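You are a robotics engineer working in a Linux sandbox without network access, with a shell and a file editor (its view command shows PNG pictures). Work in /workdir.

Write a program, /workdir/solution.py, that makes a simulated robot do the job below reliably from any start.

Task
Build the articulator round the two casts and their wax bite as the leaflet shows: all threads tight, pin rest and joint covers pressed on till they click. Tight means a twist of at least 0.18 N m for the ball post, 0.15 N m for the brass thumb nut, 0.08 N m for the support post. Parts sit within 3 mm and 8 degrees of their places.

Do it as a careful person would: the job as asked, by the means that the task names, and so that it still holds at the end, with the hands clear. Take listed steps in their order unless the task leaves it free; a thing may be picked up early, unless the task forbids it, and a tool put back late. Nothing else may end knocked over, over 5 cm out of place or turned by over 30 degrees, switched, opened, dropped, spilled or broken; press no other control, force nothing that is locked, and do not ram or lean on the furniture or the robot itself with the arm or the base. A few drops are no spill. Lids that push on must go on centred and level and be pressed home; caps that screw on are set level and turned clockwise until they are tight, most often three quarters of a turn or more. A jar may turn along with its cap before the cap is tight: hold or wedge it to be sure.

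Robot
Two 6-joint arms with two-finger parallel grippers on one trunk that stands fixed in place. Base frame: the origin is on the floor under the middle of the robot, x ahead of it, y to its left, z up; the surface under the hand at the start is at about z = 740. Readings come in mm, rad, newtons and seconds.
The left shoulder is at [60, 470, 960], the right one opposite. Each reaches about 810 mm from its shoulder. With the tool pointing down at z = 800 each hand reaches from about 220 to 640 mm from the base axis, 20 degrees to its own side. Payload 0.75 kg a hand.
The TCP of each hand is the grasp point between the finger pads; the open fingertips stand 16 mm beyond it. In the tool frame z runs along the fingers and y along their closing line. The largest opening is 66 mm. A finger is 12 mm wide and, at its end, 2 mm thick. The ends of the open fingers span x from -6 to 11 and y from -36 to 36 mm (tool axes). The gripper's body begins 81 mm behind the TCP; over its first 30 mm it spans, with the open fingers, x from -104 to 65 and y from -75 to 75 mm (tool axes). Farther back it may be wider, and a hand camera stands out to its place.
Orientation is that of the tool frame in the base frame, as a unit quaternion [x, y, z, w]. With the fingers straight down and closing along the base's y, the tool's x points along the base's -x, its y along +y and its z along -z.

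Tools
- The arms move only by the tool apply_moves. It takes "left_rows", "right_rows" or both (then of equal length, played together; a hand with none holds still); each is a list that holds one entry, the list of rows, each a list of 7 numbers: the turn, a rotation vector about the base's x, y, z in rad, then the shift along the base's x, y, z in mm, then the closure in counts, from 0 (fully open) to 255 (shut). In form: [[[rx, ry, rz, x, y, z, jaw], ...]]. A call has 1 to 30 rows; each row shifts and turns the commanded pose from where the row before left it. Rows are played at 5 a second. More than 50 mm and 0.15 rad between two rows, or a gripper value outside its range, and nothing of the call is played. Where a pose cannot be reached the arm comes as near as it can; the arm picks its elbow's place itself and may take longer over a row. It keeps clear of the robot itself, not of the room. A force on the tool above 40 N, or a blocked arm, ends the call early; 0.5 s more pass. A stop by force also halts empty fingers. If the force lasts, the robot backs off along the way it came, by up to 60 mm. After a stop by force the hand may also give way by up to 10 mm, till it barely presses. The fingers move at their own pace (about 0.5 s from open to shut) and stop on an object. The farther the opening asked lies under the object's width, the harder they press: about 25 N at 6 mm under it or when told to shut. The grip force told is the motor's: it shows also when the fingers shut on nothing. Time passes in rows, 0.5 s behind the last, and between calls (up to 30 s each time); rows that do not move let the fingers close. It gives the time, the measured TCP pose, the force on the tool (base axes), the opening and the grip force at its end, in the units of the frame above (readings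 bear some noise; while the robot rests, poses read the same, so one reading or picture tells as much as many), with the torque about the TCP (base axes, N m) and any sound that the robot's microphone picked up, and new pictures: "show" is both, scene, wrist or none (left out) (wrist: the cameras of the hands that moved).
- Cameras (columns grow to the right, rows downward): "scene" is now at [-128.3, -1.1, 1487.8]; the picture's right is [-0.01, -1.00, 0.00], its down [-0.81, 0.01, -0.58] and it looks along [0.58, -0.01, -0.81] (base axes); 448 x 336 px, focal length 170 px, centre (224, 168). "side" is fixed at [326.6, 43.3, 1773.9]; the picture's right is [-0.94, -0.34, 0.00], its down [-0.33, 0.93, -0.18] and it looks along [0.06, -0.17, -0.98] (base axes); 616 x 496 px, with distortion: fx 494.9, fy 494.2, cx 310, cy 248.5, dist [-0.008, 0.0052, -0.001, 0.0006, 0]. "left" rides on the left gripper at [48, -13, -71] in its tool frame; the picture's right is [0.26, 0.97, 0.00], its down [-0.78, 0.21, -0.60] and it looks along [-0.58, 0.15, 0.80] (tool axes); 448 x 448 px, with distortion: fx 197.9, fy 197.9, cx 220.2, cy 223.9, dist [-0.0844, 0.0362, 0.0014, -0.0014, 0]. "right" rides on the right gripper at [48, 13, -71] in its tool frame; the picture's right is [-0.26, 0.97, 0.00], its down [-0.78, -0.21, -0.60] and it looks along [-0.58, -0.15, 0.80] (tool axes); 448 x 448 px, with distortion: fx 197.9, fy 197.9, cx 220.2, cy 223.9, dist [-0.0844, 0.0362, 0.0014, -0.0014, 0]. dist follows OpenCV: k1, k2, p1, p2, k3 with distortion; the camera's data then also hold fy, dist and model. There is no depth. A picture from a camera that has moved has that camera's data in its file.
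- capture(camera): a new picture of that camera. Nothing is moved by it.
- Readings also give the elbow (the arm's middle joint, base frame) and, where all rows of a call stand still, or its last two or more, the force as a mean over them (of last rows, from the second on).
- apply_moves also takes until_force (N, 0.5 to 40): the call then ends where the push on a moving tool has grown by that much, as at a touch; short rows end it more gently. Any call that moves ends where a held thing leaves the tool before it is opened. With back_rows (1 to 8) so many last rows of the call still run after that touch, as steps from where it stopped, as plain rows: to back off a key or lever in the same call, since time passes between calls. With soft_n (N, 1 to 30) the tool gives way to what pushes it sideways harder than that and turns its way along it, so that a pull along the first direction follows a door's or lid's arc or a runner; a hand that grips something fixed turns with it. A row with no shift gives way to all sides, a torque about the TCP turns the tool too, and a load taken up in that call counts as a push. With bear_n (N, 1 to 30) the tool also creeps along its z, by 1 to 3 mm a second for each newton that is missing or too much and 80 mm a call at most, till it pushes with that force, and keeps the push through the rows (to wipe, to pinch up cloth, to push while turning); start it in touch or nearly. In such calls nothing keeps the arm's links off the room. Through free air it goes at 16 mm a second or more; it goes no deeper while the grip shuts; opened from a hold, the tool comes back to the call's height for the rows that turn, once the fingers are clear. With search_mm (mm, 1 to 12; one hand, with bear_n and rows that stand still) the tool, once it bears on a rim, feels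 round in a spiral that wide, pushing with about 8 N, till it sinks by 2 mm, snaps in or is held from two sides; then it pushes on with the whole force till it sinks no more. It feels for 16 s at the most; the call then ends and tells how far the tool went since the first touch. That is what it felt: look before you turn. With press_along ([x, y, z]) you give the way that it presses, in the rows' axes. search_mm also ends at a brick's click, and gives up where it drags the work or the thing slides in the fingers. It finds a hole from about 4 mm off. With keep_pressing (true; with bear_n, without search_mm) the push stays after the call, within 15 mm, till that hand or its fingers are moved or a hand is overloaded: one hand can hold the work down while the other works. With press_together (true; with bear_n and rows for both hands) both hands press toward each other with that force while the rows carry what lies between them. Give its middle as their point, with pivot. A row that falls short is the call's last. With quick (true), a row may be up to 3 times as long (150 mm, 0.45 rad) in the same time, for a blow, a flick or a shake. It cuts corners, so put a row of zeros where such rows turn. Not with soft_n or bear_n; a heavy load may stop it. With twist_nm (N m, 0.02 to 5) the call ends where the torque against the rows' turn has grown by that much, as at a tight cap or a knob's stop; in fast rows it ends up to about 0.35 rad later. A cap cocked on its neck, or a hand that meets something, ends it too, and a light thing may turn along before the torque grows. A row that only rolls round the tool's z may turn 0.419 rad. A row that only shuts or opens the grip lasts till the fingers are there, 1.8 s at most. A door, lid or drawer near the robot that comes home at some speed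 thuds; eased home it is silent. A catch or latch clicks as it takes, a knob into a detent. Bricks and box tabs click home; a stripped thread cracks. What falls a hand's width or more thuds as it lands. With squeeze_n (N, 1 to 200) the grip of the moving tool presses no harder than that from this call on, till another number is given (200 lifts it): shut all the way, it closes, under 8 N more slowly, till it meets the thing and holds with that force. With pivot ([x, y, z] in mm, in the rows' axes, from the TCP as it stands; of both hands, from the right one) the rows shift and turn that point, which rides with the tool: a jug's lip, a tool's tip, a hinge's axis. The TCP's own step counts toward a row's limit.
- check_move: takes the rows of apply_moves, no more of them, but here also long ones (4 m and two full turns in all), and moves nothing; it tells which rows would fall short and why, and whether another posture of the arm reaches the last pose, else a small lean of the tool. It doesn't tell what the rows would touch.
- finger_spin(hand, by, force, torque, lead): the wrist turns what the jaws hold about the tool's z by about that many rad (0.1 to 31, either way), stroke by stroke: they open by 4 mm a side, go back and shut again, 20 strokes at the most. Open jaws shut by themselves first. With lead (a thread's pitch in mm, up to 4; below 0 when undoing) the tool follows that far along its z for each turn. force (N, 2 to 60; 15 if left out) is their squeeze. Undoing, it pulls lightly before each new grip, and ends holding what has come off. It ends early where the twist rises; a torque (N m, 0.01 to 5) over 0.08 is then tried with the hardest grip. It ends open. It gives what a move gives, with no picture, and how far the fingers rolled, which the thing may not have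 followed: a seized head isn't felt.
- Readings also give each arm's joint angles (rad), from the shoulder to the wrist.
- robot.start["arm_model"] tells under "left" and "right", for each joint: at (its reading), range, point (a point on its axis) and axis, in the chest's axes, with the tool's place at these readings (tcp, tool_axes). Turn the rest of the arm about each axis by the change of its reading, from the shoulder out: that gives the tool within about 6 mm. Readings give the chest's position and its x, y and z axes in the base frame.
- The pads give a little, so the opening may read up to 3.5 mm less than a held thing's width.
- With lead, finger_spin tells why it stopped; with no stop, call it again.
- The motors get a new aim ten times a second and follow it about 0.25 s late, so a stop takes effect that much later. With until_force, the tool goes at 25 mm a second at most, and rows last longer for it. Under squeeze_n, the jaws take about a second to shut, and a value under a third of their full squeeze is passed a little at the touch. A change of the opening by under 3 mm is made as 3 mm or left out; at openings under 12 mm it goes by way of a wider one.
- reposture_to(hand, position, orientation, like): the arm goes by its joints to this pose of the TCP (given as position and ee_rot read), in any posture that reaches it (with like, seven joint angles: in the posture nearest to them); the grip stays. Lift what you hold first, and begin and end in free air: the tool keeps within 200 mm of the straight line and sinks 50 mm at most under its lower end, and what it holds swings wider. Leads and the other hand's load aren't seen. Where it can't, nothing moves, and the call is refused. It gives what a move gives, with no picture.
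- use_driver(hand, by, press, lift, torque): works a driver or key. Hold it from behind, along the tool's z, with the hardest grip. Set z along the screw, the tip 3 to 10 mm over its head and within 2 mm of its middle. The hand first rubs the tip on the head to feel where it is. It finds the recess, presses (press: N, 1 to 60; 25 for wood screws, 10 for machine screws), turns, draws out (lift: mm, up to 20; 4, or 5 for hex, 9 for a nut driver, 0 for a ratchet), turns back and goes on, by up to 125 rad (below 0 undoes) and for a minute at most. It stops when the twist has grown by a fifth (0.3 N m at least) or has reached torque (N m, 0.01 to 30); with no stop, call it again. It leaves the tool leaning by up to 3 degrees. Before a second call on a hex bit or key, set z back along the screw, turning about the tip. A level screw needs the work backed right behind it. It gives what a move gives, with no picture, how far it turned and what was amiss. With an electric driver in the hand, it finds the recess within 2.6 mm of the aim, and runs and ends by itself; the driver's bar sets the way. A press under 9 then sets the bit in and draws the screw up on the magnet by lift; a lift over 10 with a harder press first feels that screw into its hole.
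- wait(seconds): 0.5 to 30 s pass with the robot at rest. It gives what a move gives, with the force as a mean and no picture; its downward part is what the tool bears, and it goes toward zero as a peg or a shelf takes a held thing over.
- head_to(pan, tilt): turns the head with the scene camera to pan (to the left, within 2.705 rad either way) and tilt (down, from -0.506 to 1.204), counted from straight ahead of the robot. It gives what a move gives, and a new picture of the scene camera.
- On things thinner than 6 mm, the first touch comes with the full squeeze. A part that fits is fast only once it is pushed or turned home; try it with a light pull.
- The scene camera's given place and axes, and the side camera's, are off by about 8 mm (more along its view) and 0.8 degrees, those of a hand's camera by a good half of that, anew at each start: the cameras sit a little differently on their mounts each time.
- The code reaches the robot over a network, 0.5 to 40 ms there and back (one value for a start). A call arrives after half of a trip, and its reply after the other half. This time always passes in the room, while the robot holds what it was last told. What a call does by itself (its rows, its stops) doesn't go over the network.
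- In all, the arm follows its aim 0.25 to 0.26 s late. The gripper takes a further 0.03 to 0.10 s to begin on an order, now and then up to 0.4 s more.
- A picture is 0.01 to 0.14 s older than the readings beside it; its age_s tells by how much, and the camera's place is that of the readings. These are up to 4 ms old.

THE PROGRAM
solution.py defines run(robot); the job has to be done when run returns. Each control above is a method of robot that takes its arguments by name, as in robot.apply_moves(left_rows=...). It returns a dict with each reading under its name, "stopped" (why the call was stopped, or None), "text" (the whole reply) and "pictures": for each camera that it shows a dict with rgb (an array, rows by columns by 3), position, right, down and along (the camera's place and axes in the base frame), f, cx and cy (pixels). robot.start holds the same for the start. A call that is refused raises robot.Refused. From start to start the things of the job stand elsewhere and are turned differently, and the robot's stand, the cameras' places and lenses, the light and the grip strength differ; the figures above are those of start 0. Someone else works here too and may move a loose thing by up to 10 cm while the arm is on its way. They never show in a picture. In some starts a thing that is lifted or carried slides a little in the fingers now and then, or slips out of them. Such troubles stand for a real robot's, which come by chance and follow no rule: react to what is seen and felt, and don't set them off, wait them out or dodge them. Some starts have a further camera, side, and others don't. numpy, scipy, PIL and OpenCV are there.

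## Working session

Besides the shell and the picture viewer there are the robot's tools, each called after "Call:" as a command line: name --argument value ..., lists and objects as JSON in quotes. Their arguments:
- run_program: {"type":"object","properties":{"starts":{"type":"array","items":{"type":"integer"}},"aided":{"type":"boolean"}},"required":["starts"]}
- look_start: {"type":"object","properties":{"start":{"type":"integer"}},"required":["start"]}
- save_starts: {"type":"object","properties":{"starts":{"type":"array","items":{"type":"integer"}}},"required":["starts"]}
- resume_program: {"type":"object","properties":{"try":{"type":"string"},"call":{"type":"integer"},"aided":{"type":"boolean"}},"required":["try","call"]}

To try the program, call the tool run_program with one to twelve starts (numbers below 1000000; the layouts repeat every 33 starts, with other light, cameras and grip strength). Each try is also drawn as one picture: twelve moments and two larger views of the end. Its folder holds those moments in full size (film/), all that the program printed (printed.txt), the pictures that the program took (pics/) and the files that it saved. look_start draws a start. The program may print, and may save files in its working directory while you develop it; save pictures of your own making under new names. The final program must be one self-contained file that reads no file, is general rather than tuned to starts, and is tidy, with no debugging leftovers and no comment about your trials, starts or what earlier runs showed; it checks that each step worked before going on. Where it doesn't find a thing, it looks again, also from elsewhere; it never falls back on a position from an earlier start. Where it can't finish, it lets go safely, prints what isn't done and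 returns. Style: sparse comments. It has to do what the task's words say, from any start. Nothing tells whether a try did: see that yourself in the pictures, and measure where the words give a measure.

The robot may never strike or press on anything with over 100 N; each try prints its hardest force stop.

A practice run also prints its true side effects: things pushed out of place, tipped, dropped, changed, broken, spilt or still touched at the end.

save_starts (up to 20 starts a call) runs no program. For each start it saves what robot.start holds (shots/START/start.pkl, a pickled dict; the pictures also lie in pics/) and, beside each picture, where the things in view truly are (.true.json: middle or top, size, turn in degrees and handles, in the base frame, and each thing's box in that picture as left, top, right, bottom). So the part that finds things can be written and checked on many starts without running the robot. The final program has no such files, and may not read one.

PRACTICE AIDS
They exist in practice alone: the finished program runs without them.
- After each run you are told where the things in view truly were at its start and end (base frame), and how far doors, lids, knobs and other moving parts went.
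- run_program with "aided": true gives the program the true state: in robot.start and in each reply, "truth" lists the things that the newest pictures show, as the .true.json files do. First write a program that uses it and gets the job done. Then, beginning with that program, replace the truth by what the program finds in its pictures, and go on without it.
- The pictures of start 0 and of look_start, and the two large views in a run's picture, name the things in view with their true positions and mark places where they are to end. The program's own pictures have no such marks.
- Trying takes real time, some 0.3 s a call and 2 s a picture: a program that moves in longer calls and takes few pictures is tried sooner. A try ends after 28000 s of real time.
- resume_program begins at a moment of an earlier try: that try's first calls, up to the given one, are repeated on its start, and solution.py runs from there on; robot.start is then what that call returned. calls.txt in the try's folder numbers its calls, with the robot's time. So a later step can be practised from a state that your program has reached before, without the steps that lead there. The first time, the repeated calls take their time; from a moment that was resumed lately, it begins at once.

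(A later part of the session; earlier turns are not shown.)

```bash
cd /workdir; cat src/e_arm.py src/f_belief.py
```

```text
# ---------------------------------------------------------------- one arm

NOMINAL_MOUNT = {'left': pose(rot([-0.5438, -0.4187, 1.2641]), [48.3, -12.8, -70.2]),
                 'right': pose(rot([-0.4483, -0.5821, 1.7594]), [48.3, 12.8, -70.2])}
OPEN = 66.0
STIFFNESS = 1000 * np.array([43, 215, 235, 10, 45, 10])


class Trouble(Exception):
    """A step did not work out."""


def downward(yaw=0.0, lean=0.0):
    return rot(Z * yaw) @ rot(Y * (np.pi - lean))


def lever(point):
    """Turns a shift and a turn about a point into the same motion about the origin."""
    M = np.eye(6)
    M[:3, 3:] = skew(point)
    return M


def both_axes(R):
    return np.kron(np.eye(2), R)


def gravity_loads(q):
    fore = q[1] + q[2] - np.pi / 2
    hand = np.cos(fore) * np.cos(q[4]) - np.sin(fore) * np.sin(q[4]) * np.cos(q[3])
    return np.array([0, np.sin(q[1] + 0.2) + 0.6 * np.cos(fore), np.cos(fore) + 0.3 * hand, 0, hand, 0])


class Arm:
    """Tracks where the tool truly is, and leads each soft joint by its friction lag.

    `error` holds joint offsets, a shift of the stand, a shift of the tool, the joints' flex under
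    gravity and a local remainder that fades as the arm moves on.
    """
    OFFSETS, STAND, TOOL, FLEX, LOCAL = slice(0, 6), slice(6, 9), slice(9, 12), slice(12, 15), slice(15, 21)
    SIZE = 21

    def __init__(self, side, reply):
        self.side, self.error, self.slot = side, np.zeros(self.SIZE), None
        self.mount = NOMINAL_MOUNT[side]
        self.command, self.jaw, self.held = None, 0, None
        self.lag = np.array([[-2, 8, -6, -2, -2, -2], [2, 38, 16, 2, 5, 2]]) / 1000
        self.heading = np.zeros(6, int)
        self.read(reply)

    def read(self, reply):
        side = self.side
        self.reading = pose(Rotation.from_quat(reply[side + '_ee_rot']).as_matrix(), reply[side + '_position'])
        told = np.array(reply[side + '_joint angles'])[[0, 1, 3, 4, 5, 6]]
        self.q = told * ([-1, 1, 1, -1, 1, -1] if side == 'left' else 1)
        T, J = chain(side, self.q)
        weight = np.diag([1, 1, 1, 200, 200, 200]) ** 2
        self.q += np.linalg.solve(J.T @ weight @ J + 400 * np.eye(6), J.T @ weight @ between(T, self.reading))
        self.width, self.force = reply[side + '_gripper_width'], np.array(reply[side + '_ft_force'])

    def joint_error(self, q):
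        flex = np.zeros(6)
        flex[[1, 2, 4]] = self.error[self.FLEX]
        return self.error[self.OFFSETS] + flex * (gravity_loads(q) - [0, 1.1, 0.9, 0, 0, 0])

    def pose_at(self, q):
        T = chain(self.side, q + self.joint_error(q))[0]
        return moved(pose(p=self.error[self.STAND]) @ T @ pose(p=self.error[self.TOOL]), self.error[self.LOCAL])

    def joints_at(self, T):
        """Joint readings at which the tool truly has pose T, or None."""
        T = pose(p=-self.error[self.STAND]) @ moved(T, -self.error[self.LOCAL]) @ pose(p=-self.error[self.TOOL])
        q = joints_for(self.side, T)
        return None if q is None else q - self.joint_error(q - self.joint_error(q))

    @property
    def pose(self):
        return self.pose_at(self.q)

    def correct(self, step):
        self.error += step

    def twist(self, size):
        """How the tool moves with each entry of the belief."""
        T, J = chain(self.side, self.q + self.joint_error(self.q))
        flex = (J * (gravity_loads(self.q) - [0, 1.1, 0.9, 0, 0, 0]))[:, [1, 2, 4]]
        G = np.zeros((6, size))
        G[:, self.slot] = lever(self.pose[:3, 3]) @ np.c_[J, np.eye(6, 3), both_axes(T[:3, :3])[:, :3], flex, np.eye(6)]
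        return G

    def prior(self):
        spread = np.diag(np.r_[0.013, 0.007, 0.008, 0.05, 0.04, 0.05, [2.5] * 3, [0.7] * 3, [0.005] * 3, LOCAL_SPREAD])
        spread[self.STAND, self.OFFSETS] = -chain(self.side, self.q)[1][:3] @ spread[self.OFFSETS, self.OFFSETS]
        return spread @ spread.T

    def lead(self, q, heading):
        """The joint aim that brings each joint to q when it arrives from the given side."""
        return q - self.lag[1 * heading, np.arange(6)] * self.lag_scale(q)

    def give(self, q, force):
        """How far the joints yield when the tool presses down with this force."""
        return -force * chain(self.side, q)[1][2] / STIFFNESS

    @staticmethod
    def lag_scale(q):
        return np.r_[1, 0.3 + 0.5 * max(gravity_loads(q)[1], 0.3), 1, 1, 1, 1]

    def rows_for(self, path, jaw, force=0.0):
        """Rows that take the commanded pose through a path of joint readings, pressing down with a force."""
        rows, last = [], self.q
        for q in path:
            self.heading = np.where(np.abs(q - last) > 0.002, q < last, self.heading)
            aim, last = self.lead(q, self.heading), np.where(np.abs(q - last) > 0.002, q, last)
            rows += self.rows_to(chain(self.side, aim + self.give(q, force))[0], jaw)
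        return rows

    def rows_to(self, T, jaw):
        step = between(self.command, T)
        n = int(max(np.linalg.norm(step[:3]) / 49, np.linalg.norm(step[3:]) / 0.147)) + 1
        self.command = T
        return [[*map(float, step[3:] / n), *map(float, step[:3] / n), jaw]] * n

    def learn_lag(self, goal):
        miss = np.clip((self.q - goal) / self.lag_scale(goal), -0.02, 0.02)
        self.lag += miss * np.where(self.heading == [[0], [1]], 0.55, 0.2)
        middle, half = self.lag.mean(0), np.maximum(np.diff(self.lag, axis=0)[0] / 2, 0)
        self.lag = np.array([middle - half, middle + half])


LOCAL_SPREAD = np.r_[0.7, 0.7, 0.7, np.full(3, 0.2 * DEG)]


# ---------------------------------------------------------------- what is where

TABLE = 740.0


def spread(lateral=0.0, height=0.0, tilt=0.0, spin=0.0):
    """Standard deviations of a pose, from mm and degrees."""
    return np.array([lateral, lateral, height, tilt * DEG, tilt * DEG, spin * DEG])


class Bench:
    pose = np.eye(4)

    @staticmethod
    def twist(size):
        return np.zeros((6, size))


class Body:
    """A part, placed in the frame of what carries it: the bench, a hand or the base."""

    def __init__(self, kind, local):
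        self.kind, self.shape, self.local = kind, SHAPES[kind], local
        self.parent, self.slot, self.fit, self.lost = Bench, None, None, False

    @property
    def pose(self):
        return self.parent.pose @ self.local

    def correct(self, step):
        self.local = moved(self.local, step)

    def twist(self, size):
        G = self.parent.twist(size)
        G[:, self.slot] += lever(self.pose[:3, 3]) @ both_axes(self.parent.pose[:3, :3])
        return G


class Belief:
    """One Kalman filter over the arms' errors and the poses of all parts."""

    def __init__(self, arms):
        self.arms, self.bodies, self.P, self.fixtures = arms, [], np.zeros((0, 0)), []
        for arm in arms:
            self.grow(arm, arm.prior())

    def grow(self, member, covariance):
        n = len(self.P)
        self.P = np.pad(self.P, (0, len(covariance)))
        member.slot = np.arange(n, len(self.P))
        self.P[n:, n:] = covariance

    def add(self, body, sigma):
        self.grow(body, np.diag(sigma ** 2))
        self.bodies.append(body)

    def remove(self, body):
        self.bodies.remove(body)
        self.P = np.delete(np.delete(self.P, body.slot, 0), body.slot, 1)
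        for other in self.bodies:
            other.slot = other.slot - 6 * (other.slot[0] > body.slot[0])

    def replace(self, body, newer):
        """The body takes over the pose and the certainty of a newer sighting of it."""
        body.slot, newer.slot = newer.slot, body.slot
        body.parent, body.local, body.fit, body.lost = newer.parent, newer.local, newer.fit, False
        self.remove(newer)

    def state(self):
        return [arm.error.copy() for arm in self.arms], [body.local for body in self.bodies], self.P.copy()

    def restore(self, state):
        for arm, error in zip(self.arms, state[0]):
            arm.error = error.copy()
        for body, local in zip(self.bodies, state[1]):
            body.local = local
        self.P = state[2].copy()

    def correct(self, step):
        for member in self.arms + self.bodies:
            member.correct(step[member.slot])

    def loosen(self, body, sigma):
        self.P[body.slot, body.slot] += sigma ** 2

    def reset(self, body, parent, local, sigma):
        body.parent, body.local = parent, local
        self.P[body.slot], self.P[:, body.slot] = 0, 0
        self.loosen(body, sigma)

    def relative(self, body, other, axes=None):
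        """How the body moves against the other with each entry, about its origin, in the other's axes."""
        G = body.twist(len(self.P)) - other.twist(len(self.P))
        return both_axes((other.pose if axes is None else axes)[:3, :3].T) @ lever(-body.pose[:3, 3]) @ G

    def hand_over(self, body, parent, sigma):
        F = np.eye(len(self.P))
        F[body.slot] = self.relative(body, parent)
        body.local, body.parent = inv(parent.pose) @ body.pose, parent
        self.P = F @ self.P @ F.T
        self.loosen(body, sigma)

    def fade(self, arm, before):
        """Lets an arm's local error go stale by the way it has come since joint angles `before`."""
        keep = np.exp(-np.linalg.norm((arm.q - before) * [1, 1, 1, 1, 1, 0.5]) / 0.6 - 0.01)
        local = arm.slot[arm.LOCAL]
        arm.error[arm.LOCAL] *= keep
        self.P[local] *= keep
        self.P[:, local] *= keep
        self.P[local, local] += (1 - keep ** 2) * LOCAL_SPREAD ** 2

    def update(self, H, miss, sigma):
        gain = self.P @ H.T @ np.linalg.inv(H @ self.P @ H.T + np.diag(np.square(sigma)))
        self.correct(gain @ miss)
        self.P -= gain @ H @ self.P
        self.P = (self.P + self.P.T) / 2

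    def expect(self, body, other, local, sigma):
        """Takes it as known that the body has about this pose in the other's frame."""
        self.update(self.relative(body, other), between(inv(other.pose) @ body.pose, local), sigma)


class View:
    """One wrist picture, to which the belief is fitted."""
    FLOOR = np.diag(spread(0.08, 0.15, 0.15, 0.1) ** 2)

    def __init__(self, belief, arm, picture):
        self.belief, self.arm, self.picture = belief, arm, picture

    @property
    def camera(self):
        return self.arm.pose @ self.arm.mount

    def scene(self, also=()):
        """Shapes and their poses in the camera's frame: the bodies, in which lost ones are void, then the hands."""
        eye = inv(self.camera)
        scene = [(VOID if body.lost and body not in also else body.shape, eye @ body.pose) for body in self.belief.bodies]
        for arm in self.belief.arms:
            T = eye @ arm.pose
            scene += [(FINGERS[sign], T @ shift(y=sign * arm.width / 2)) for sign in FINGERS]
            scene += [(PALM, T)] * (arm is not self.arm)
        return scene

    def edges(self, bodies):
        return Edges(self.picture, self.scene(bodies), [self.belief.bodies.index(body) for body in bodies])

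    def in_sight(self, body):
        corners = carry(inv(self.camera) @ body.pose, body.shape.corners[::7])
        return (self.picture.inside(self.picture.project(corners)) & (corners[:, 2] < 480)).mean() > 0.25

    def align(self, body):
        """Pulls the belief to the best whole-pixel match of one body, where it is too vague for the edge fit."""
        camera = self.camera
        origin = carry(inv(camera), body.pose[:3, 3])
        middle = carry(inv(camera) @ body.pose, (body.shape.low + body.shape.high) / 2)
        slope = (self.picture.project(middle + 0.01 * np.eye(3)) - self.picture.project(middle)).T / 0.01
        H = slope @ lever(origin - middle)[:3] @ self.belief.relative(body, self.arm, camera)
        S = H @ self.belief.P @ H.T + np.eye(2)
        if np.trace(S) < 7:
            return
        edges = self.edges([body])
        if len(edges.owner) < 12:
            return
        reach = int(min(3.5 * np.sqrt(np.trace(S)), 45))
        stride = 1 + (reach > 16)
        shifts = np.mgrid[-reach:reach + 1:stride, -reach:reach + 1:stride].reshape(2, -1).T
        away = ((shifts @ np.linalg.inv(S)) * shifts).sum(1)
        shifts, away = shifts[away < 16], away[away < 16]
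        score = edges.search(shifts) - 0.01 * away
        if score.max() > 0.4:
            self.belief.update(H, shifts[score.argmax()], np.full(2, 1 + body.shape.high[0] / middle[2] * 5))

    def settle(self, bodies, rounds):
        """Iterated update from the bodies' edges. Sets each body's `fit`: the share of its outline found."""
        belief, total = self.belief, np.zeros(len(self.belief.P))
        P, n = belief.P, 6 * len(bodies)
        for round_left in reversed(range(rounds)):
            camera = self.camera
            H = np.vstack([belief.relative(body, self.arm, camera) for body in bodies])
            S = H @ belief.P @ H.T
            if round_left == rounds - 1:
                vague = S
            edges = self.edges(bodies)
            member = np.array([belief.bodies.index(body) for body in bodies])[:, None] == edges.owner
            which = member.argmax(0)
            origins = carry(inv(camera), [body.pose[:3, 3] for body in bodies])

            def slopes(plane):
                g = plane / edges.point[:, 2:]
                return np.c_[g, np.cross(edges.point - origins[which], g)]

            J = slopes(np.c_[edges.normal, -(edges.normal * edges.point[:, :2]).sum(1) / edges.point[:, 2]]
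                       * self.picture.focal[0])
            blocks = np.array([vague[k:k + 6, k:k + 6] for k in range(0, n, 6)])
            sigma = np.sqrt(np.maximum(np.einsum('ni,nij,nj->n', J, blocks[which], J), 0))
            reach = np.clip(2.5 * sigma + 1.2, 1.6, 7)
            edges.measure(reach)
            J, miss = slopes(edges.plane), -(edges.plane * edges.point).sum(1) / edges.point[:, 2]
            trust = edges.found * edges.strength * np.where(edges.known, 1, 0.3) / 0.3 ** 2
            trust = trust / (1 + (member @ edges.found) / 80)[which]
            rest, done = miss, H @ total
            for scale in (reach / 2, reach / 4 + 0.2, reach / 8 + 0.35, 0.5):
                A, b = np.zeros((n, n)), np.zeros(n)
                weight = trust / (1 + (rest / scale) ** 2) ** 1.5
                for k, own in enumerate(member):
                    at = slice(6 * k, 6 * k + 6)
                    A[at, at], b[at] = self.information(J[own], miss[own], weight[own])
                inverse = np.linalg.inv(np.eye(n) + A @ S)
                pull = inverse @ (b + A @ done)
                rest = miss - (J * (S @ pull - done).reshape(-1, 6)[which]).sum(1)
            step = P @ H.T @ pull
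            belief.correct(step - total)
            total, vague = step, (S - S @ inverse @ A @ S) * 4 + vague * 0.15
        P = P - P @ H.T @ inverse @ A @ H @ P
        belief.P = (P + P.T) / 2
        good = edges.found & (np.abs(rest) < 1) & (edges.strength > 0.45)
        counts = np.where(edges.known, 1, 0.3)
        for body, own in zip(bodies, member):
            body.fit = (good * counts)[own].sum() / counts[own].sum() if counts[own].sum() > 8 else None

    def information(self, J, miss, weight):
        """Normal equations of one body's edges, less what blur and model errors could explain."""
        total = weight.sum() + 0.25 ** -2
        swell = weight @ J
        A = J.T @ (J * weight[:, None]) - np.outer(swell, swell) / total
        b = J.T @ (weight * miss) - swell * (weight @ miss) / total
        soften = np.linalg.inv(np.eye(6) + A @ self.FLOOR)
        return soften @ A, soften @ b

    def spin(self, plate, span=1.0):
        """Sets the turn of a round plate from the way the straight edges on its top run."""
        length, reach, height, channel = BOSSES[plate.kind]
        turns = np.arange(-0.5, 0.5, 1 / 120) * PERIODS[plate.kind] * span
        T = inv(self.camera) @ plate.pose
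        patch = np.mgrid[-length:length + 0.1:1, -reach:reach + 0.1:0.5, height:height + 1][..., 0].transpose(1, 2, 0)
        scores = 0
        for side in np.arange(0, np.pi, PERIODS[plate.kind]):
            pixels = self.picture.project(np.array([carry(T @ turn(Z, angle + side), patch) for angle in turns]))
            profiles = self.picture.sample(pixels, self.picture.soft[..., channel]).mean(1)
            scores = scores + (np.diff(profiles, 1 + (channel == 0)) ** 2).sum(1)
        top = np.maximum(scores - 0.85 * scores.max(), 0) * (np.abs(turns - turns[scores.argmax()]) < 0.15)
        H = self.belief.relative(plate, plate.parent, plate.pose)[5:]
        self.belief.P += np.outer(H[0], H[0]) * (span / 2) ** 2 * (span == 1)
        self.belief.update(H, [top @ turns / top.sum()], [(T[2, 3] / 100) ** 2 * DEG])

    def track(self, bodies=None, rounds=3):
        """Fits the belief to the picture, leaving out bodies that aren't where they are believed to be."""
        for body in self.belief.bodies:
            body.fit = None
        bodies = [body for body in bodies or self.belief.bodies if self.in_sight(body)]
        start = self.belief.state()
        while bodies:
            for body in sorted(bodies, key=lambda body: PLAINNESS.index(body.kind)):
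                self.align(body)
            self.settle(bodies, rounds)
            strays = [body for body in bodies if body.fit is not None and body.fit < 0.45]
            for body in bodies:
                body.lost = body.lost if body.fit is None else body in strays
            if not strays:
                break
            self.belief.restore(start)
            bodies = [body for body in bodies if body not in strays]

    def recover(self, body):
        """Looks for a lost body in the near surroundings, in case it was only nudged or has slid in the grip."""
        start = self.belief.state()
        for size in (1.5, 4, 8):
            body.lost = False
            self.belief.loosen(body, size * (spread(1, 0, 0, 1.2) if body.parent is Bench else spread(0.8, 1, 2, 1)))
            self.align(body)
            self.settle([body], 6)
            body.lost = (body.fit or 0) < 0.6
            if not body.lost:
                return
            self.belief.restore(start)


PLAINNESS = ('green', 'red', 'rest', 'upper', 'lower', 'wax', 'base', 'bar', 'arm', 'plaster', 'nut', 'ball',
             'cover', 'pin', 'pillar', 'support')
VOID = Shape(hole(0.01, 0))
PERIODS = {'green': np.pi, 'red': np.pi / 2, 'bar': np.pi}
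BOSSES = {'green': (10, 9, 13, 0), 'red': (4.5, 10, 11, 1)}
```

```bash
cd /workdir; cat src/g_finder.py src/h_planner.py src/i_rig.py
```

```text
# ---------------------------------------------------------------- finding parts

# For each kind: how many there are, the colours that give it away, their middle and its turns to try.
SIGNS = {
    'green': (1, ['green'], (0, 0, 8), 1), 'red': (1, ['red'], (0, 0, 7), 1), 'rest': (1, ['orange'], (0, 0, 9), 1),
    'upper': (1, ['sky'], (0, 2, 18), 24), 'lower': (1, ['yellow', 'brass'], (0, 2, 11), 24),
    'wax': (1, ['pink'], (0, -3, 6), 24), 'base': (1, ['blue'], (0, 14, 10), 120), 'bar': (1, ['blue'], (0, 0, 7), 60),
    'arm': (1, ['blue'], (0, 27, 6), 120), 'plaster': (2, ['white'], (0, 2, 12), 24),
    'nut': (1, ['brass', 'yellow'], (0, 0, 7), 1), 'ball': (2, ['brass', 'yellow'], (0, 0, 9), 1),
    'cover': (2, ['black'], (0, 0, 8), 1), 'pin': (1, ['red'], (0, 0, 121), 1),
    'pillar': (2, ['black'], (0, 0, 70), 1), 'support': (1, ['black'], (0, 0, 38), 1),
}
HOLDER_FLOOR = 6.0
BENCH = np.array([[250, -720], [770, 480]])
BENCH_GRID = np.mgrid[BENCH[0, 0]:BENCH[1, 0]:10, BENCH[0, 1]:BENCH[1, 1]:10].transpose(1, 2, 0)
PLAIN = ['table', 'blue', 'sky', 'green', 'red', 'orange', 'pink', 'yellow', 'brass', 'white', 'black']


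class Finder:
    """Finds parts that stand upright on the bench in one view and adds them to the belief."""

    def __init__(self, view):
        self.view, self.belief, self.picture = view, view.belief, view.picture
        columns, rows = self.picture.size
        self.rays = self.picture.rays(np.mgrid[:rows, :columns][::-1].transpose(1, 2, 0)).reshape(rows, columns, 3)
        hands = cast(view.scene()[len(self.belief.bodies):], self.rays[::2, ::2].reshape(-1, 3))[3] >= 0
        hands = cv2.resize(hands.reshape(rows // 2, -1).astype(np.uint8), (columns, rows))
        self.hidden = cv2.dilate(hands, np.ones((3, 3))) > 0
        ground = self.ground(self.rays, TABLE)[..., :2]
        bench = ((ground > BENCH[0] + 60) & (ground < BENCH[1] - 110)).all(-1) & ~self.hidden
        colours = self.picture.soft - np.median(self.picture.soft[bench if bench.sum() > 500 else ~self.hidden], 0)
        index = np.array([COLOUR_INDEX[name] for name in PLAIN])
        cost = [(((colours - COLOURS[i]) / COLOUR_SPREADS[i]) ** 2).sum(-1) + 2 * np.log(COLOUR_SPREADS[i]).sum()
                for i in index]
        self.colour = np.where(self.hidden, COLOUR_INDEX['hand'], index[np.argmin(cost, 0)])

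    def ground(self, rays, height):
        camera = self.view.camera
        way = rays @ camera[:3, :3].T
        return camera[:3, 3] + way * ((height - camera[2, 3]) / np.minimum(way[..., 2], -1e-3))[..., None]

    def bare_bench(self):
        """Which cells of the bench grid show the bench top."""
        points = carry(inv(self.view.camera), np.pad(BENCH_GRID, ((0, 0), (0, 0), (0, 1)), constant_values=TABLE))
        pixels = self.picture.project(points)
        bare = cv2.erode(np.uint8(self.colour == COLOUR_INDEX['table']), np.ones((3, 3)))
        return (self.picture.sample(pixels, np.float32(bare)) > 0.99) & self.picture.inside(pixels) & (points[..., 2] < 400)

    def blobs(self, kind, floor):
        """Patches of a kind's colour that no known part explains, with the place each stands for."""
        _, colours, middle, _ = SIGNS[kind]
        mask = np.isin(self.colour, [COLOUR_INDEX[name] for name in colours]).astype(np.uint8)
        count, labels, stats, centres = cv2.connectedComponentsWithStats(cv2.morphologyEx(mask, cv2.MORPH_OPEN, np.ones((2, 2))))
        known = self.view.scene()
        for number in np.flatnonzero(stats[1:, 4] >= 12) + 1:
            place = self.ground(self.picture.rays(centres[number])[0], floor + middle[2])
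            scale = carry(inv(self.view.camera), place)[2] / self.picture.focal[0]
            if (place[:2] < BENCH[0]).any() or (place[:2] > BENCH[1]).any() or not 0.2 < scale < 1.7:
                continue
            blob = labels == number
            if 0.35 < stats[number, 4] * scale ** 2 / SIGN_AREAS[kind] < 3.2:
                if (cast(known, self.rays[blob][::3])[3] >= 0).mean() < 0.5:
                    yield blob, place

    def plans(self, kind, blob, place):
        """Poses worth trying: a flat part's plan is matched to the blob, others are turned on the spot."""
        _, colours, middle, turns = SIGNS[kind]
        yaws = np.arange(turns) * PERIODS.get(kind, 2 * np.pi) / turns - np.pi / 2
        if colours != ['blue']:
            return [pose(rot(Z * yaw), place) @ pose(p=np.negative(middle)) for yaw in yaws]
        grid = place + 2 * np.mgrid[:1, -90:91, -90:91][::-1, 0].transpose(1, 2, 0)
        pixels = self.picture.project(carry(inv(self.view.camera), grid))
        evidence = self.picture.sample(pixels, np.where(self.hidden, 0, blob * 2 - 1.0)) * self.picture.inside(pixels, 0)
        found = []
        for yaw in yaws:
            T, plan = turn(Z, yaw) @ pose(p=np.negative(middle)), np.zeros((121, 121), np.float32)
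            for solid in SHAPES[kind].solids:
                cv2.fillConvexPoly(plan, cv2.convexHull(np.int32(carry(T, solid.corners)[:, :2] * 8 + 960)), 1, 8, 4)
            _, score, _, at = cv2.minMaxLoc(cv2.matchTemplate(np.float32(evidence), plan, cv2.TM_CCORR))
            found.append((score, pose(p=grid[at[1] + 60, at[0] + 60]) @ T))
        return [T for _, T in sorted(found, key=lambda entry: -entry[0])[:5]]

    def best_pose(self, kind, blob, place):
        camera, hands = self.view.camera, self.view.scene()[len(self.belief.bodies):]
        reach = int(np.clip(40 * SHAPES[kind].high[0] / carry(inv(camera), place)[2], 3, 8))
        shifts = np.mgrid[-reach:reach + 1, -reach:reach + 1].reshape(2, -1).T
        best = 0, None
        for T in self.plans(kind, blob, place):
            edges = Edges(self.picture, [(SHAPES[kind], inv(camera) @ T)] + hands, [0])
            if len(edges.owner) >= 10:
                score = edges.search(shifts)
                if score.max() > best[0]:
                    pixel = self.picture.project(carry(inv(camera), place)) + shifts[score.argmax()]
                    best = score.max(), pose(p=self.ground(self.picture.rays(pixel)[0], place[2]) - place) @ T
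        return best

    def agreement(self, body, blob):
        """Overlap of the blob with the body's own colour, share of the body in view, share of bench round it."""
        scene = self.view.scene()
        corners = self.picture.project(carry(scene[self.belief.bodies.index(body)][1], body.shape.corners))
        low, high = np.clip([corners.min(0) - 8, corners.max(0) + 9], 0, self.picture.size).astype(int)
        box = np.s_[low[1]:high[1], low[0]:high[0]]
        size = self.colour[box].shape
        if not min(size):
            return 0, 0, 0, 0
        _, colour, _, owner = cast(scene, self.rays[box].reshape(-1, 3))
        own = (owner == self.belief.bodies.index(body)).reshape(size)
        names = SIGNS[body.kind][1] + ['hole'] * (body.kind == 'pillar')
        drawn = own & np.isin(colour, [COLOUR_INDEX[name] for name in names]).reshape(size)
        overlap = (drawn & blob[box]).sum() / max(drawn.sum() + (blob.sum() - (own & blob[box]).sum()), 1)
        inside = self.picture.inside(corners, 0)
        seen = inside.sum() - self.hidden[tuple(corners[inside].astype(int).T[::-1])].sum()
        ring = (cv2.dilate(own.astype(np.uint8), np.ones((13, 13))) > cv2.dilate(own.astype(np.uint8), np.ones((5, 5))))
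        ring &= (owner < 0).reshape(size)
        dull = [COLOUR_INDEX[name] for name in names + ['table', 'white', 'black', 'hand']]
        foreign = (own & ~np.isin(self.colour[box], dull)).sum() / max(own.sum(), 1)
        bench = (self.colour[box][ring] == COLOUR_INDEX['table']).sum() / max(ring.sum(), 1)
        return overlap, seen / len(corners), bench, 1 - foreign

    def find(self, kind):
        """Adds the most convincing new part of this kind to the belief and returns it, or None."""
        floor = TABLE + HOLDER_FLOOR * (kind in HOLDERS)
        tried = [(*self.best_pose(kind, blob, place), blob) for blob, place in self.blobs(kind, floor)]
        for score, T, blob in sorted(tried, key=lambda entry: -entry[0]):
            if score < 0.3:
                break
            before, body = self.belief.state(), Body(kind, T)
            self.belief.add(body, spread(2, 0.1, 0.1, 8))
            self.tie_to_camera(body)
            self.view.settle([body], 5)
            marks = np.r_[body.fit or 0, self.agreement(body, blob)]
            if DEBUG: print('   try', kind, np.round(body.pose[:2, 3]), round(score, 2), marks)
            if (marks > PASS_MARKS.get(kind, (0.65, 0.6, 0.6, 0.45, 0.8))).all():
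                return body
            self.belief.remove(body)
            self.belief.restore(before)
        return None

    def find_missing(self):
        """Looks for every kind of which a part is unknown or lost. A find takes the nearest lost one's place."""
        for kind, (count, *_) in SIGNS.items():
            while True:
                own = [body for body in self.belief.bodies if body.kind == kind]
                lost = [body for body in own if body.lost and body.parent is Bench]
                new = self.find(kind) if lost or len(own) < count else None
                if new is None:
                    break
                lost.sort(key=lambda body: np.linalg.norm(between(body.pose, new.pose)[:3]))
                if len(own) == count or (lost and np.linalg.norm(between(lost[0].pose, new.pose)[:3]) < 20):
                    self.belief.replace(lost[0], new)

    def tie_to_camera(self, body):
        """A new body's place on the bench is only as sure as the camera that saw it."""
        ray = body.pose[:3, 3] - self.view.camera[:3, 3]
        slide = np.zeros((6, 6))
        slide[[0, 1, 5], [0, 1, 5]] = 1
        slide[:2, 2] = -ray[:2] / ray[2]
        F = np.eye(len(self.belief.P))
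        F[body.slot] -= slide @ self.belief.relative(body, self.view.arm, Bench.pose)
        F[np.ix_(body.slot, body.slot)] = np.eye(6)
        self.belief.P = F @ self.belief.P @ F.T


SIGN_AREAS = {'green': 2500, 'red': 2400, 'rest': 1100, 'upper': 2900, 'lower': 2900, 'wax': 1700, 'base': 12500,
              'bar': 3800, 'arm': 7500, 'plaster': 2700, 'nut': 800, 'ball': 650, 'cover': 700, 'pin': 350,
              'pillar': 55, 'support': 110}
PASS_MARKS = {'plaster': (0.52, 0.68, 0.8, 0.6, 0.9), 'support': (0.62, 0.3, 0.9, 0.75, 0.9),
              'pillar': (0.62, 0.35, 0.9, 0.1, 0.85), 'pin': (0.6, 0.55, 0.8, 0, 0.8)}
DEBUG = False


# ---------------------------------------------------------------- choosing grips and free spots

Handle = namedtuple('Handle', 'y tips width turns')
HANDLES = {
    'rest': Handle(0, 4, 34, 1), 'pillar': Handle(0, 48, 20, 1),
    'bar': Handle(0, 3, 24, 1), 'ball': Handle(0, 4.5, 25.5, 1), 'green': Handle(0, 2.5, 56, 12),
    'plaster': Handle(6, 5, 58, 2), 'lower': Handle(6, 3.5, 58, 2), 'wax': Handle(10, 2.5, 58, 2),
    'upper': Handle(6, 13, 58, 2), 'red': Handle(0, 2.5, 56, 12), 'arm': Handle(28, 2.5, 27, 2),
    'support': Handle(0, 7, 18, 1), 'nut': Handle(0, 4.5, 29.5, 1), 'pin': Handle(0, 114, 16, 1),
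    'cover': Handle(0, 4.5, 25.5, 1),
}
ARM_BOSS = Handle(NOSE_Y, 12, 19.6, 24)
ROUND = ('rest', 'pillar', 'ball', 'support', 'nut', 'pin', 'cover')
SCREWED = ('ball', 'support', 'nut')
LEANS = np.array([0, 10, -10, 18, -20, 26, 33, 40, 46]) * DEG
HAND_CORNERS = np.vstack([PALM.corners, carry(shift(y=33), FINGERS[1].corners), carry(shift(y=-33), FINGERS[-1].corners)])


def spins(kind):
    """The turns that leave a part alike."""
    count = 24 if kind in ROUND else 2 if kind in ('bar', 'green', 'red') else 1
    return [turn(Z, 2 * np.pi * k / count) for k in range(count)]


def hand_clearance(T, opening, points):
    local = carry(inv(T), points)
    local = local[(np.abs(local - (-20, 0, -110)) < (115, 105, 160)).all(1)]
    folded = np.c_[local[:, 0], np.abs(local[:, 1]) - opening / 2, local[:, 2]]
    return min(FINGERS[1].distance(folded[local[:, 2] > -100]), PALM.distance(local[local[:, 2] < -30]), 30)


def behind_bench(T):
    """How far the hand reaches into the space where the leaflet leans, behind the parts."""
    corners = carry(T, HAND_CORNERS)
    return (corners[:, 0] - 0.42 * (corners[:, 2] - TABLE)).max() - max(655, T[0, 3] + 22)


Plan = namedtuple('Plan', 'cost arm handle grip spin way', defaults=[None] * 5)


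class Planner:
    """Works on the parts as they stand now, for the moving of one of them."""

    def __init__(self, belief, body, handle=None, also=(), skip=()):
        self.body, self.handle = body, handle or body and HANDLES[body.kind]
        clouds = [carry(other.pose, other.shape.cloud) for other in belief.bodies
                  if other not in (body, *skip) and not isinstance(other.parent, Arm)]
        self.points = np.vstack([*clouds, *belief.fixtures, *also, np.zeros((1, 3))])

    def cost(self, arm, T, lift):
        """What speaks against this tool pose and the way straight up from it."""
        cost = 0
        for pose_ in (T, shift(z=lift) @ T):
            q = arm.joints_at(pose_)
            if q is None or (q < JOINT_MIN).any() or (q > JOINT_MAX).any():
                return np.inf
            cost += 0.1 * q[5] ** 2 + 0.15 * q[3] ** 2 + 4 * max(0.95 - q[2], 0) + 2 * max(0.6 - q[4], 0)
        if behind_bench(T) > 0 or carry(T, PALM.corners)[:, 2].min() < TABLE + 8:
            return np.inf
        near = self.points[np.linalg.norm(self.points - T[:3, 3], axis=1) < 260]
        above = near[near[:, 2] > carry(T, (3, 0, 16))[2] + 1.5]
        opening = min(self.handle.width + 16, OPEN)
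        room = min(hand_clearance(shift(z=h) @ T, opening, above) for h in np.arange(0, lift + 30, 15))
        return np.inf if room < 1.5 else cost + 12 / room

    def best_spin(self, arm, T, grip, lift):
        return min(((self.cost(arm, T @ spin @ grip, lift), spin) for spin in spins(self.body.kind)), key=itemgetter(0))

    def grips(self, upright):
        """Tool poses in the part's frame, with what speaks against each."""
        kind, handle = self.body.kind, self.handle
        for lean, k in product(LEANS[:1 if upright else None], range(handle.turns)):
            R = downward(2 * np.pi * k / handle.turns + np.pi / 2 * (kind != 'bar'), lean)
            pad = np.array([3.4, 0, 11])
            height = handle.tips + 5 * np.cos(lean) + 5.5 * abs(np.sin(lean))
            grip = pose(R, [0, handle.y, height] - R @ pad)
            if PALM.distance(carry(inv(grip), self.body.shape.corners)) > 5:
                yield grip, 4 * abs(lean) + 3 * (k and handle.turns == 2)

    def picks(self, arm, start, upright=False):
        """The grips that can be taken on the part at this pose, each with its cost and the spin that suits it."""
        found = []
        for grip, cost in self.grips(upright):
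            extra, spin = self.best_spin(arm, start, grip, 40)
            if extra < np.inf:
                found.append((cost + extra, grip, spin))
        return found

    def plan(self, arm, picks, goal, lift=40):
        """The best way to bring the part to the goal with one of these picks, or None."""
        best = Plan(np.inf)
        for cost, grip, spin in picks:
            if cost < best.cost:
                extra, goal_spin = self.best_spin(arm, goal, grip, lift)
                if cost + extra < best.cost:
                    best = Plan(cost + extra, arm, self.handle, spin @ grip, goal_spin @ inv(spin))
        return best if best.arm else None

    def free_spots(self, bench, keep_clear):
        """Poses on bare bench that leave room round the part, with a cost for being cramped or far."""
        body, tree = self.body, cKDTree(np.vstack([self.points[:, :2], keep_clear]))
        outline = body.shape.cloud[::5] * (1, 1, 0)
        spots = []
        for yaw in yaw_of(body.pose) + np.array([0] if body.kind in ROUND else [0, -25, 25, -50, 50]) * DEG:
            offsets = carry(turn(Z, yaw), outline)[:, :2]
            for place in BENCH_GRID[::2, ::2][bench[::2, ::2]]:
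                cells = np.rint((place + offsets - BENCH[0]) / 10).astype(int).clip(0, np.array(bench.shape) - 1)
                if bench[cells[:, 0], cells[:, 1]].all():
                    room = tree.query(place + offsets)[0].min()
                    if room > 14:
                        way = np.linalg.norm(place - body.pose[:2, 3]) + 60 * abs(yaw - yaw_of(body.pose))
                        spots.append((60 / min(room, 45) + way / 150, pose(rot(Z * yaw), [*place, TABLE])))
        return sorted(spots, key=lambda spot: spot[0])


# ---------------------------------------------------------------- moving and looking

PARKED = {'left': pose(downward(-0.3), [330, 330, 1000]), 'right': pose(downward(), [360, -480, 980])}


def jaw_for(opening):
    return int(np.clip(round(255 * (1 - opening / OPEN)), 0, 255))


def way_length(A, B):
    step = between(A, B)
    return max(np.linalg.norm(step[:3]), 260 * np.linalg.norm(step[3:]))


def eased(length, pace, last):
    """Shares of a way for rows that speed up to `pace` mm and slow down to `last` mm."""
    done, step, shares = 0, pace / 4, []
    while done < length - 1e-6:
        step = min(pace, 2 * step, max((length - done) / 2, last))
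        done = min(done + step, length)
        shares.append(done / length)
    return shares or [1]


class Rig:
    """The robot's calls, with the belief kept up to date."""

    def __init__(self, robot):
        self.robot, self.reply, self.active = robot, robot.start, None
        self.arms = {side: Arm(side, robot.start) for side in SHOULDER}
        self.belief = Belief(list(self.arms.values()))
        self.bench = np.zeros(BENCH_GRID.shape[:2], bool)

    def call(self, name, **arguments):
        self.reply = getattr(self.robot, name)(**arguments)
        for arm in self.arms.values():
            before = arm.q
            arm.read(self.reply)
            self.belief.fade(arm, before)
        return self.reply

    def sync(self, arm):
        """Makes the commanded pose known again, where a stop of either arm may have shifted it."""
        if arm.command is None or arm is not self.active:
            T = chain(arm.side, (arm.lead(arm.q, 0) + arm.lead(arm.q, 1)) / 2)[0]
            self.call('reposture_to', hand=arm.side, position=T[:3, 3].tolist(),
                      orientation=Rotation.from_matrix(T[:3, :3]).as_quat().tolist())
            arm.command, self.active = T, arm

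    def play(self, arm, rows, picture=False, **options):
        for first in range(0, len(rows), 30):
            show = {'show': 'wrist'} if picture and first + 30 >= len(rows) else {}
            self.call('apply_moves', **{arm.side + '_rows': [rows[first:first + 30]]}, **show, **options)
            if self.reply['stopped']:
                arm.command = None
                if arm.held is not None and 'left the tool' in self.reply['stopped']:
                    self.let_slip(arm)
                return False
        return True

    def let_slip(self, arm):
        """Notes that the held part is gone from the hand and lies somewhere below."""
        body, arm.held = arm.held, None
        self.belief.reset(body, Bench, pose(rot(Z * yaw_of(body.pose)), [*body.pose[:2, 3], TABLE]), spread(5, 0.1, 0.1, 5))
        body.lost = True

    def still(self, arm, count):
        return [[0, 0, 0, 0, 0, 0, arm.jaw]] * count

    def straight(self, arm, A, B, pace, last):
        path = [arm.joints_at(moved(A, between(A, B) * share)) for share in eased(way_length(A, B), pace, last)]
        if any(q is None for q in path):
            raise Trouble('out of reach')
        return path

    def follow(self, arm, path, look=False, free=True):
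        """Runs through joint readings. In free air, what it misses by at the end teaches it the joints' lag."""
        self.sync(arm)
        if not self.play(arm, arm.rows_for(path, arm.jaw) + self.still(arm, 2), look):
            raise Trouble('a move was stopped: ' + self.reply['stopped'])
        if free:
            arm.learn_lag(path[-1])
        return self.look(arm) if look else None

    def go(self, arm, T, pace=15, last=0.5, look=False, free=True):
        return self.follow(arm, self.straight(arm, arm.pose, T, pace, last), look, free)

    def push(self, arm, q, force, rows=5, look=False):
        """Aims the joints so far past q that the tool presses straight down there with about this force."""
        self.sync(arm)
        aim = arm.lead(q + arm.give(q, force), arm.give(q, 1) < 0 if force else arm.heading)
        start, end = arm.command, chain(arm.side, aim)[0]
        steps = [row for share in np.linspace(0, 1, rows + 1)[1:]
                 for row in arm.rows_to(moved(start, between(start, end) * share), arm.jaw)]
        self.play(arm, steps + self.still(arm, 3), look)

    def look(self, arm):
        if arm.side not in self.reply['pictures']:
            self.reply['pictures'].update(self.robot.capture(camera=arm.side)['pictures'])
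        view = View(self.belief, arm, Picture(self.reply['pictures'].pop(arm.side)))
        view.track()
        for body in self.belief.bodies:
            if body.lost and body.fit is not None:
                view.recover(body)
        return view

    def search(self, view):
        finder = Finder(view)
        finder.find_missing()
        self.bench |= finder.bare_bench()

    @staticmethod
    def raised(arm, T, height):
        """The pose at that height, drawn toward the shoulder as far as the reach demands."""
        T = shift(z=max(height - T[2, 3], 0)) @ T
        inward = unit((SHOULDER[arm.side] - T[:3, 3]) * (1, 1, 0))
        while (q := arm.joints_at(T)) is None or q[2] < 0.5:
            T = pose(p=3 * inward) @ T
        return T

    def travel(self, arm, T, look=True, pace=36):
        """Goes up, across and down to a pose, no higher than the parts on the way demand."""
        points = Planner(self.belief, arm.held).points
        start = arm.pose
        for height in max(start[2, 3], T[2, 3]) + np.arange(0, 201, 20):
            A, B = self.raised(arm, start, height), self.raised(arm, T, height)
            a, b = arm.joints_at(A), arm.joints_at(B)
            length = max(way_length(A, B), 330 * np.abs(b - a).max())
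            across = [a + (b - a) * share for share in eased(length, pace, 3)]
            if all(self.room(arm, arm.pose_at(q), points) > np.clip(5 + way / 5, 0, 22) for q in across
                   if (way := np.linalg.norm(q - a) / np.linalg.norm(b - a + 1e-9) * length) < length - 1):
                break
        path = (self.straight(arm, start, A, 30, 8) if way_length(start, A) > 2 else []) + across
        path += self.straight(arm, B, T, 25, 1.5) if way_length(B, T) > 0.5 else [b]
        return self.follow(arm, path, look)

    @staticmethod
    def room(arm, T, points):
        points = points[np.linalg.norm(points - T[:3, 3], axis=1) < 270]
        room = min(hand_clearance(T, OPEN * (1 - arm.jaw / 255) if arm.held is None else arm.width, points),
                   T[2, 3] - TABLE - 20)
        if arm.held is not None:
            shape, where = arm.held.shape, T @ arm.held.local
            local = carry(inv(where), points)
            room = min(room, np.maximum(shape.low - local, local - shape.high).max(1).min(initial=99),
                       where[2, 3] - TABLE)
        return room

    def set_jaws(self, arm, opening, look=False, **options):
        arm.jaw = jaw_for(opening)
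        self.play(arm, self.still(arm, 4), look, **options)
```

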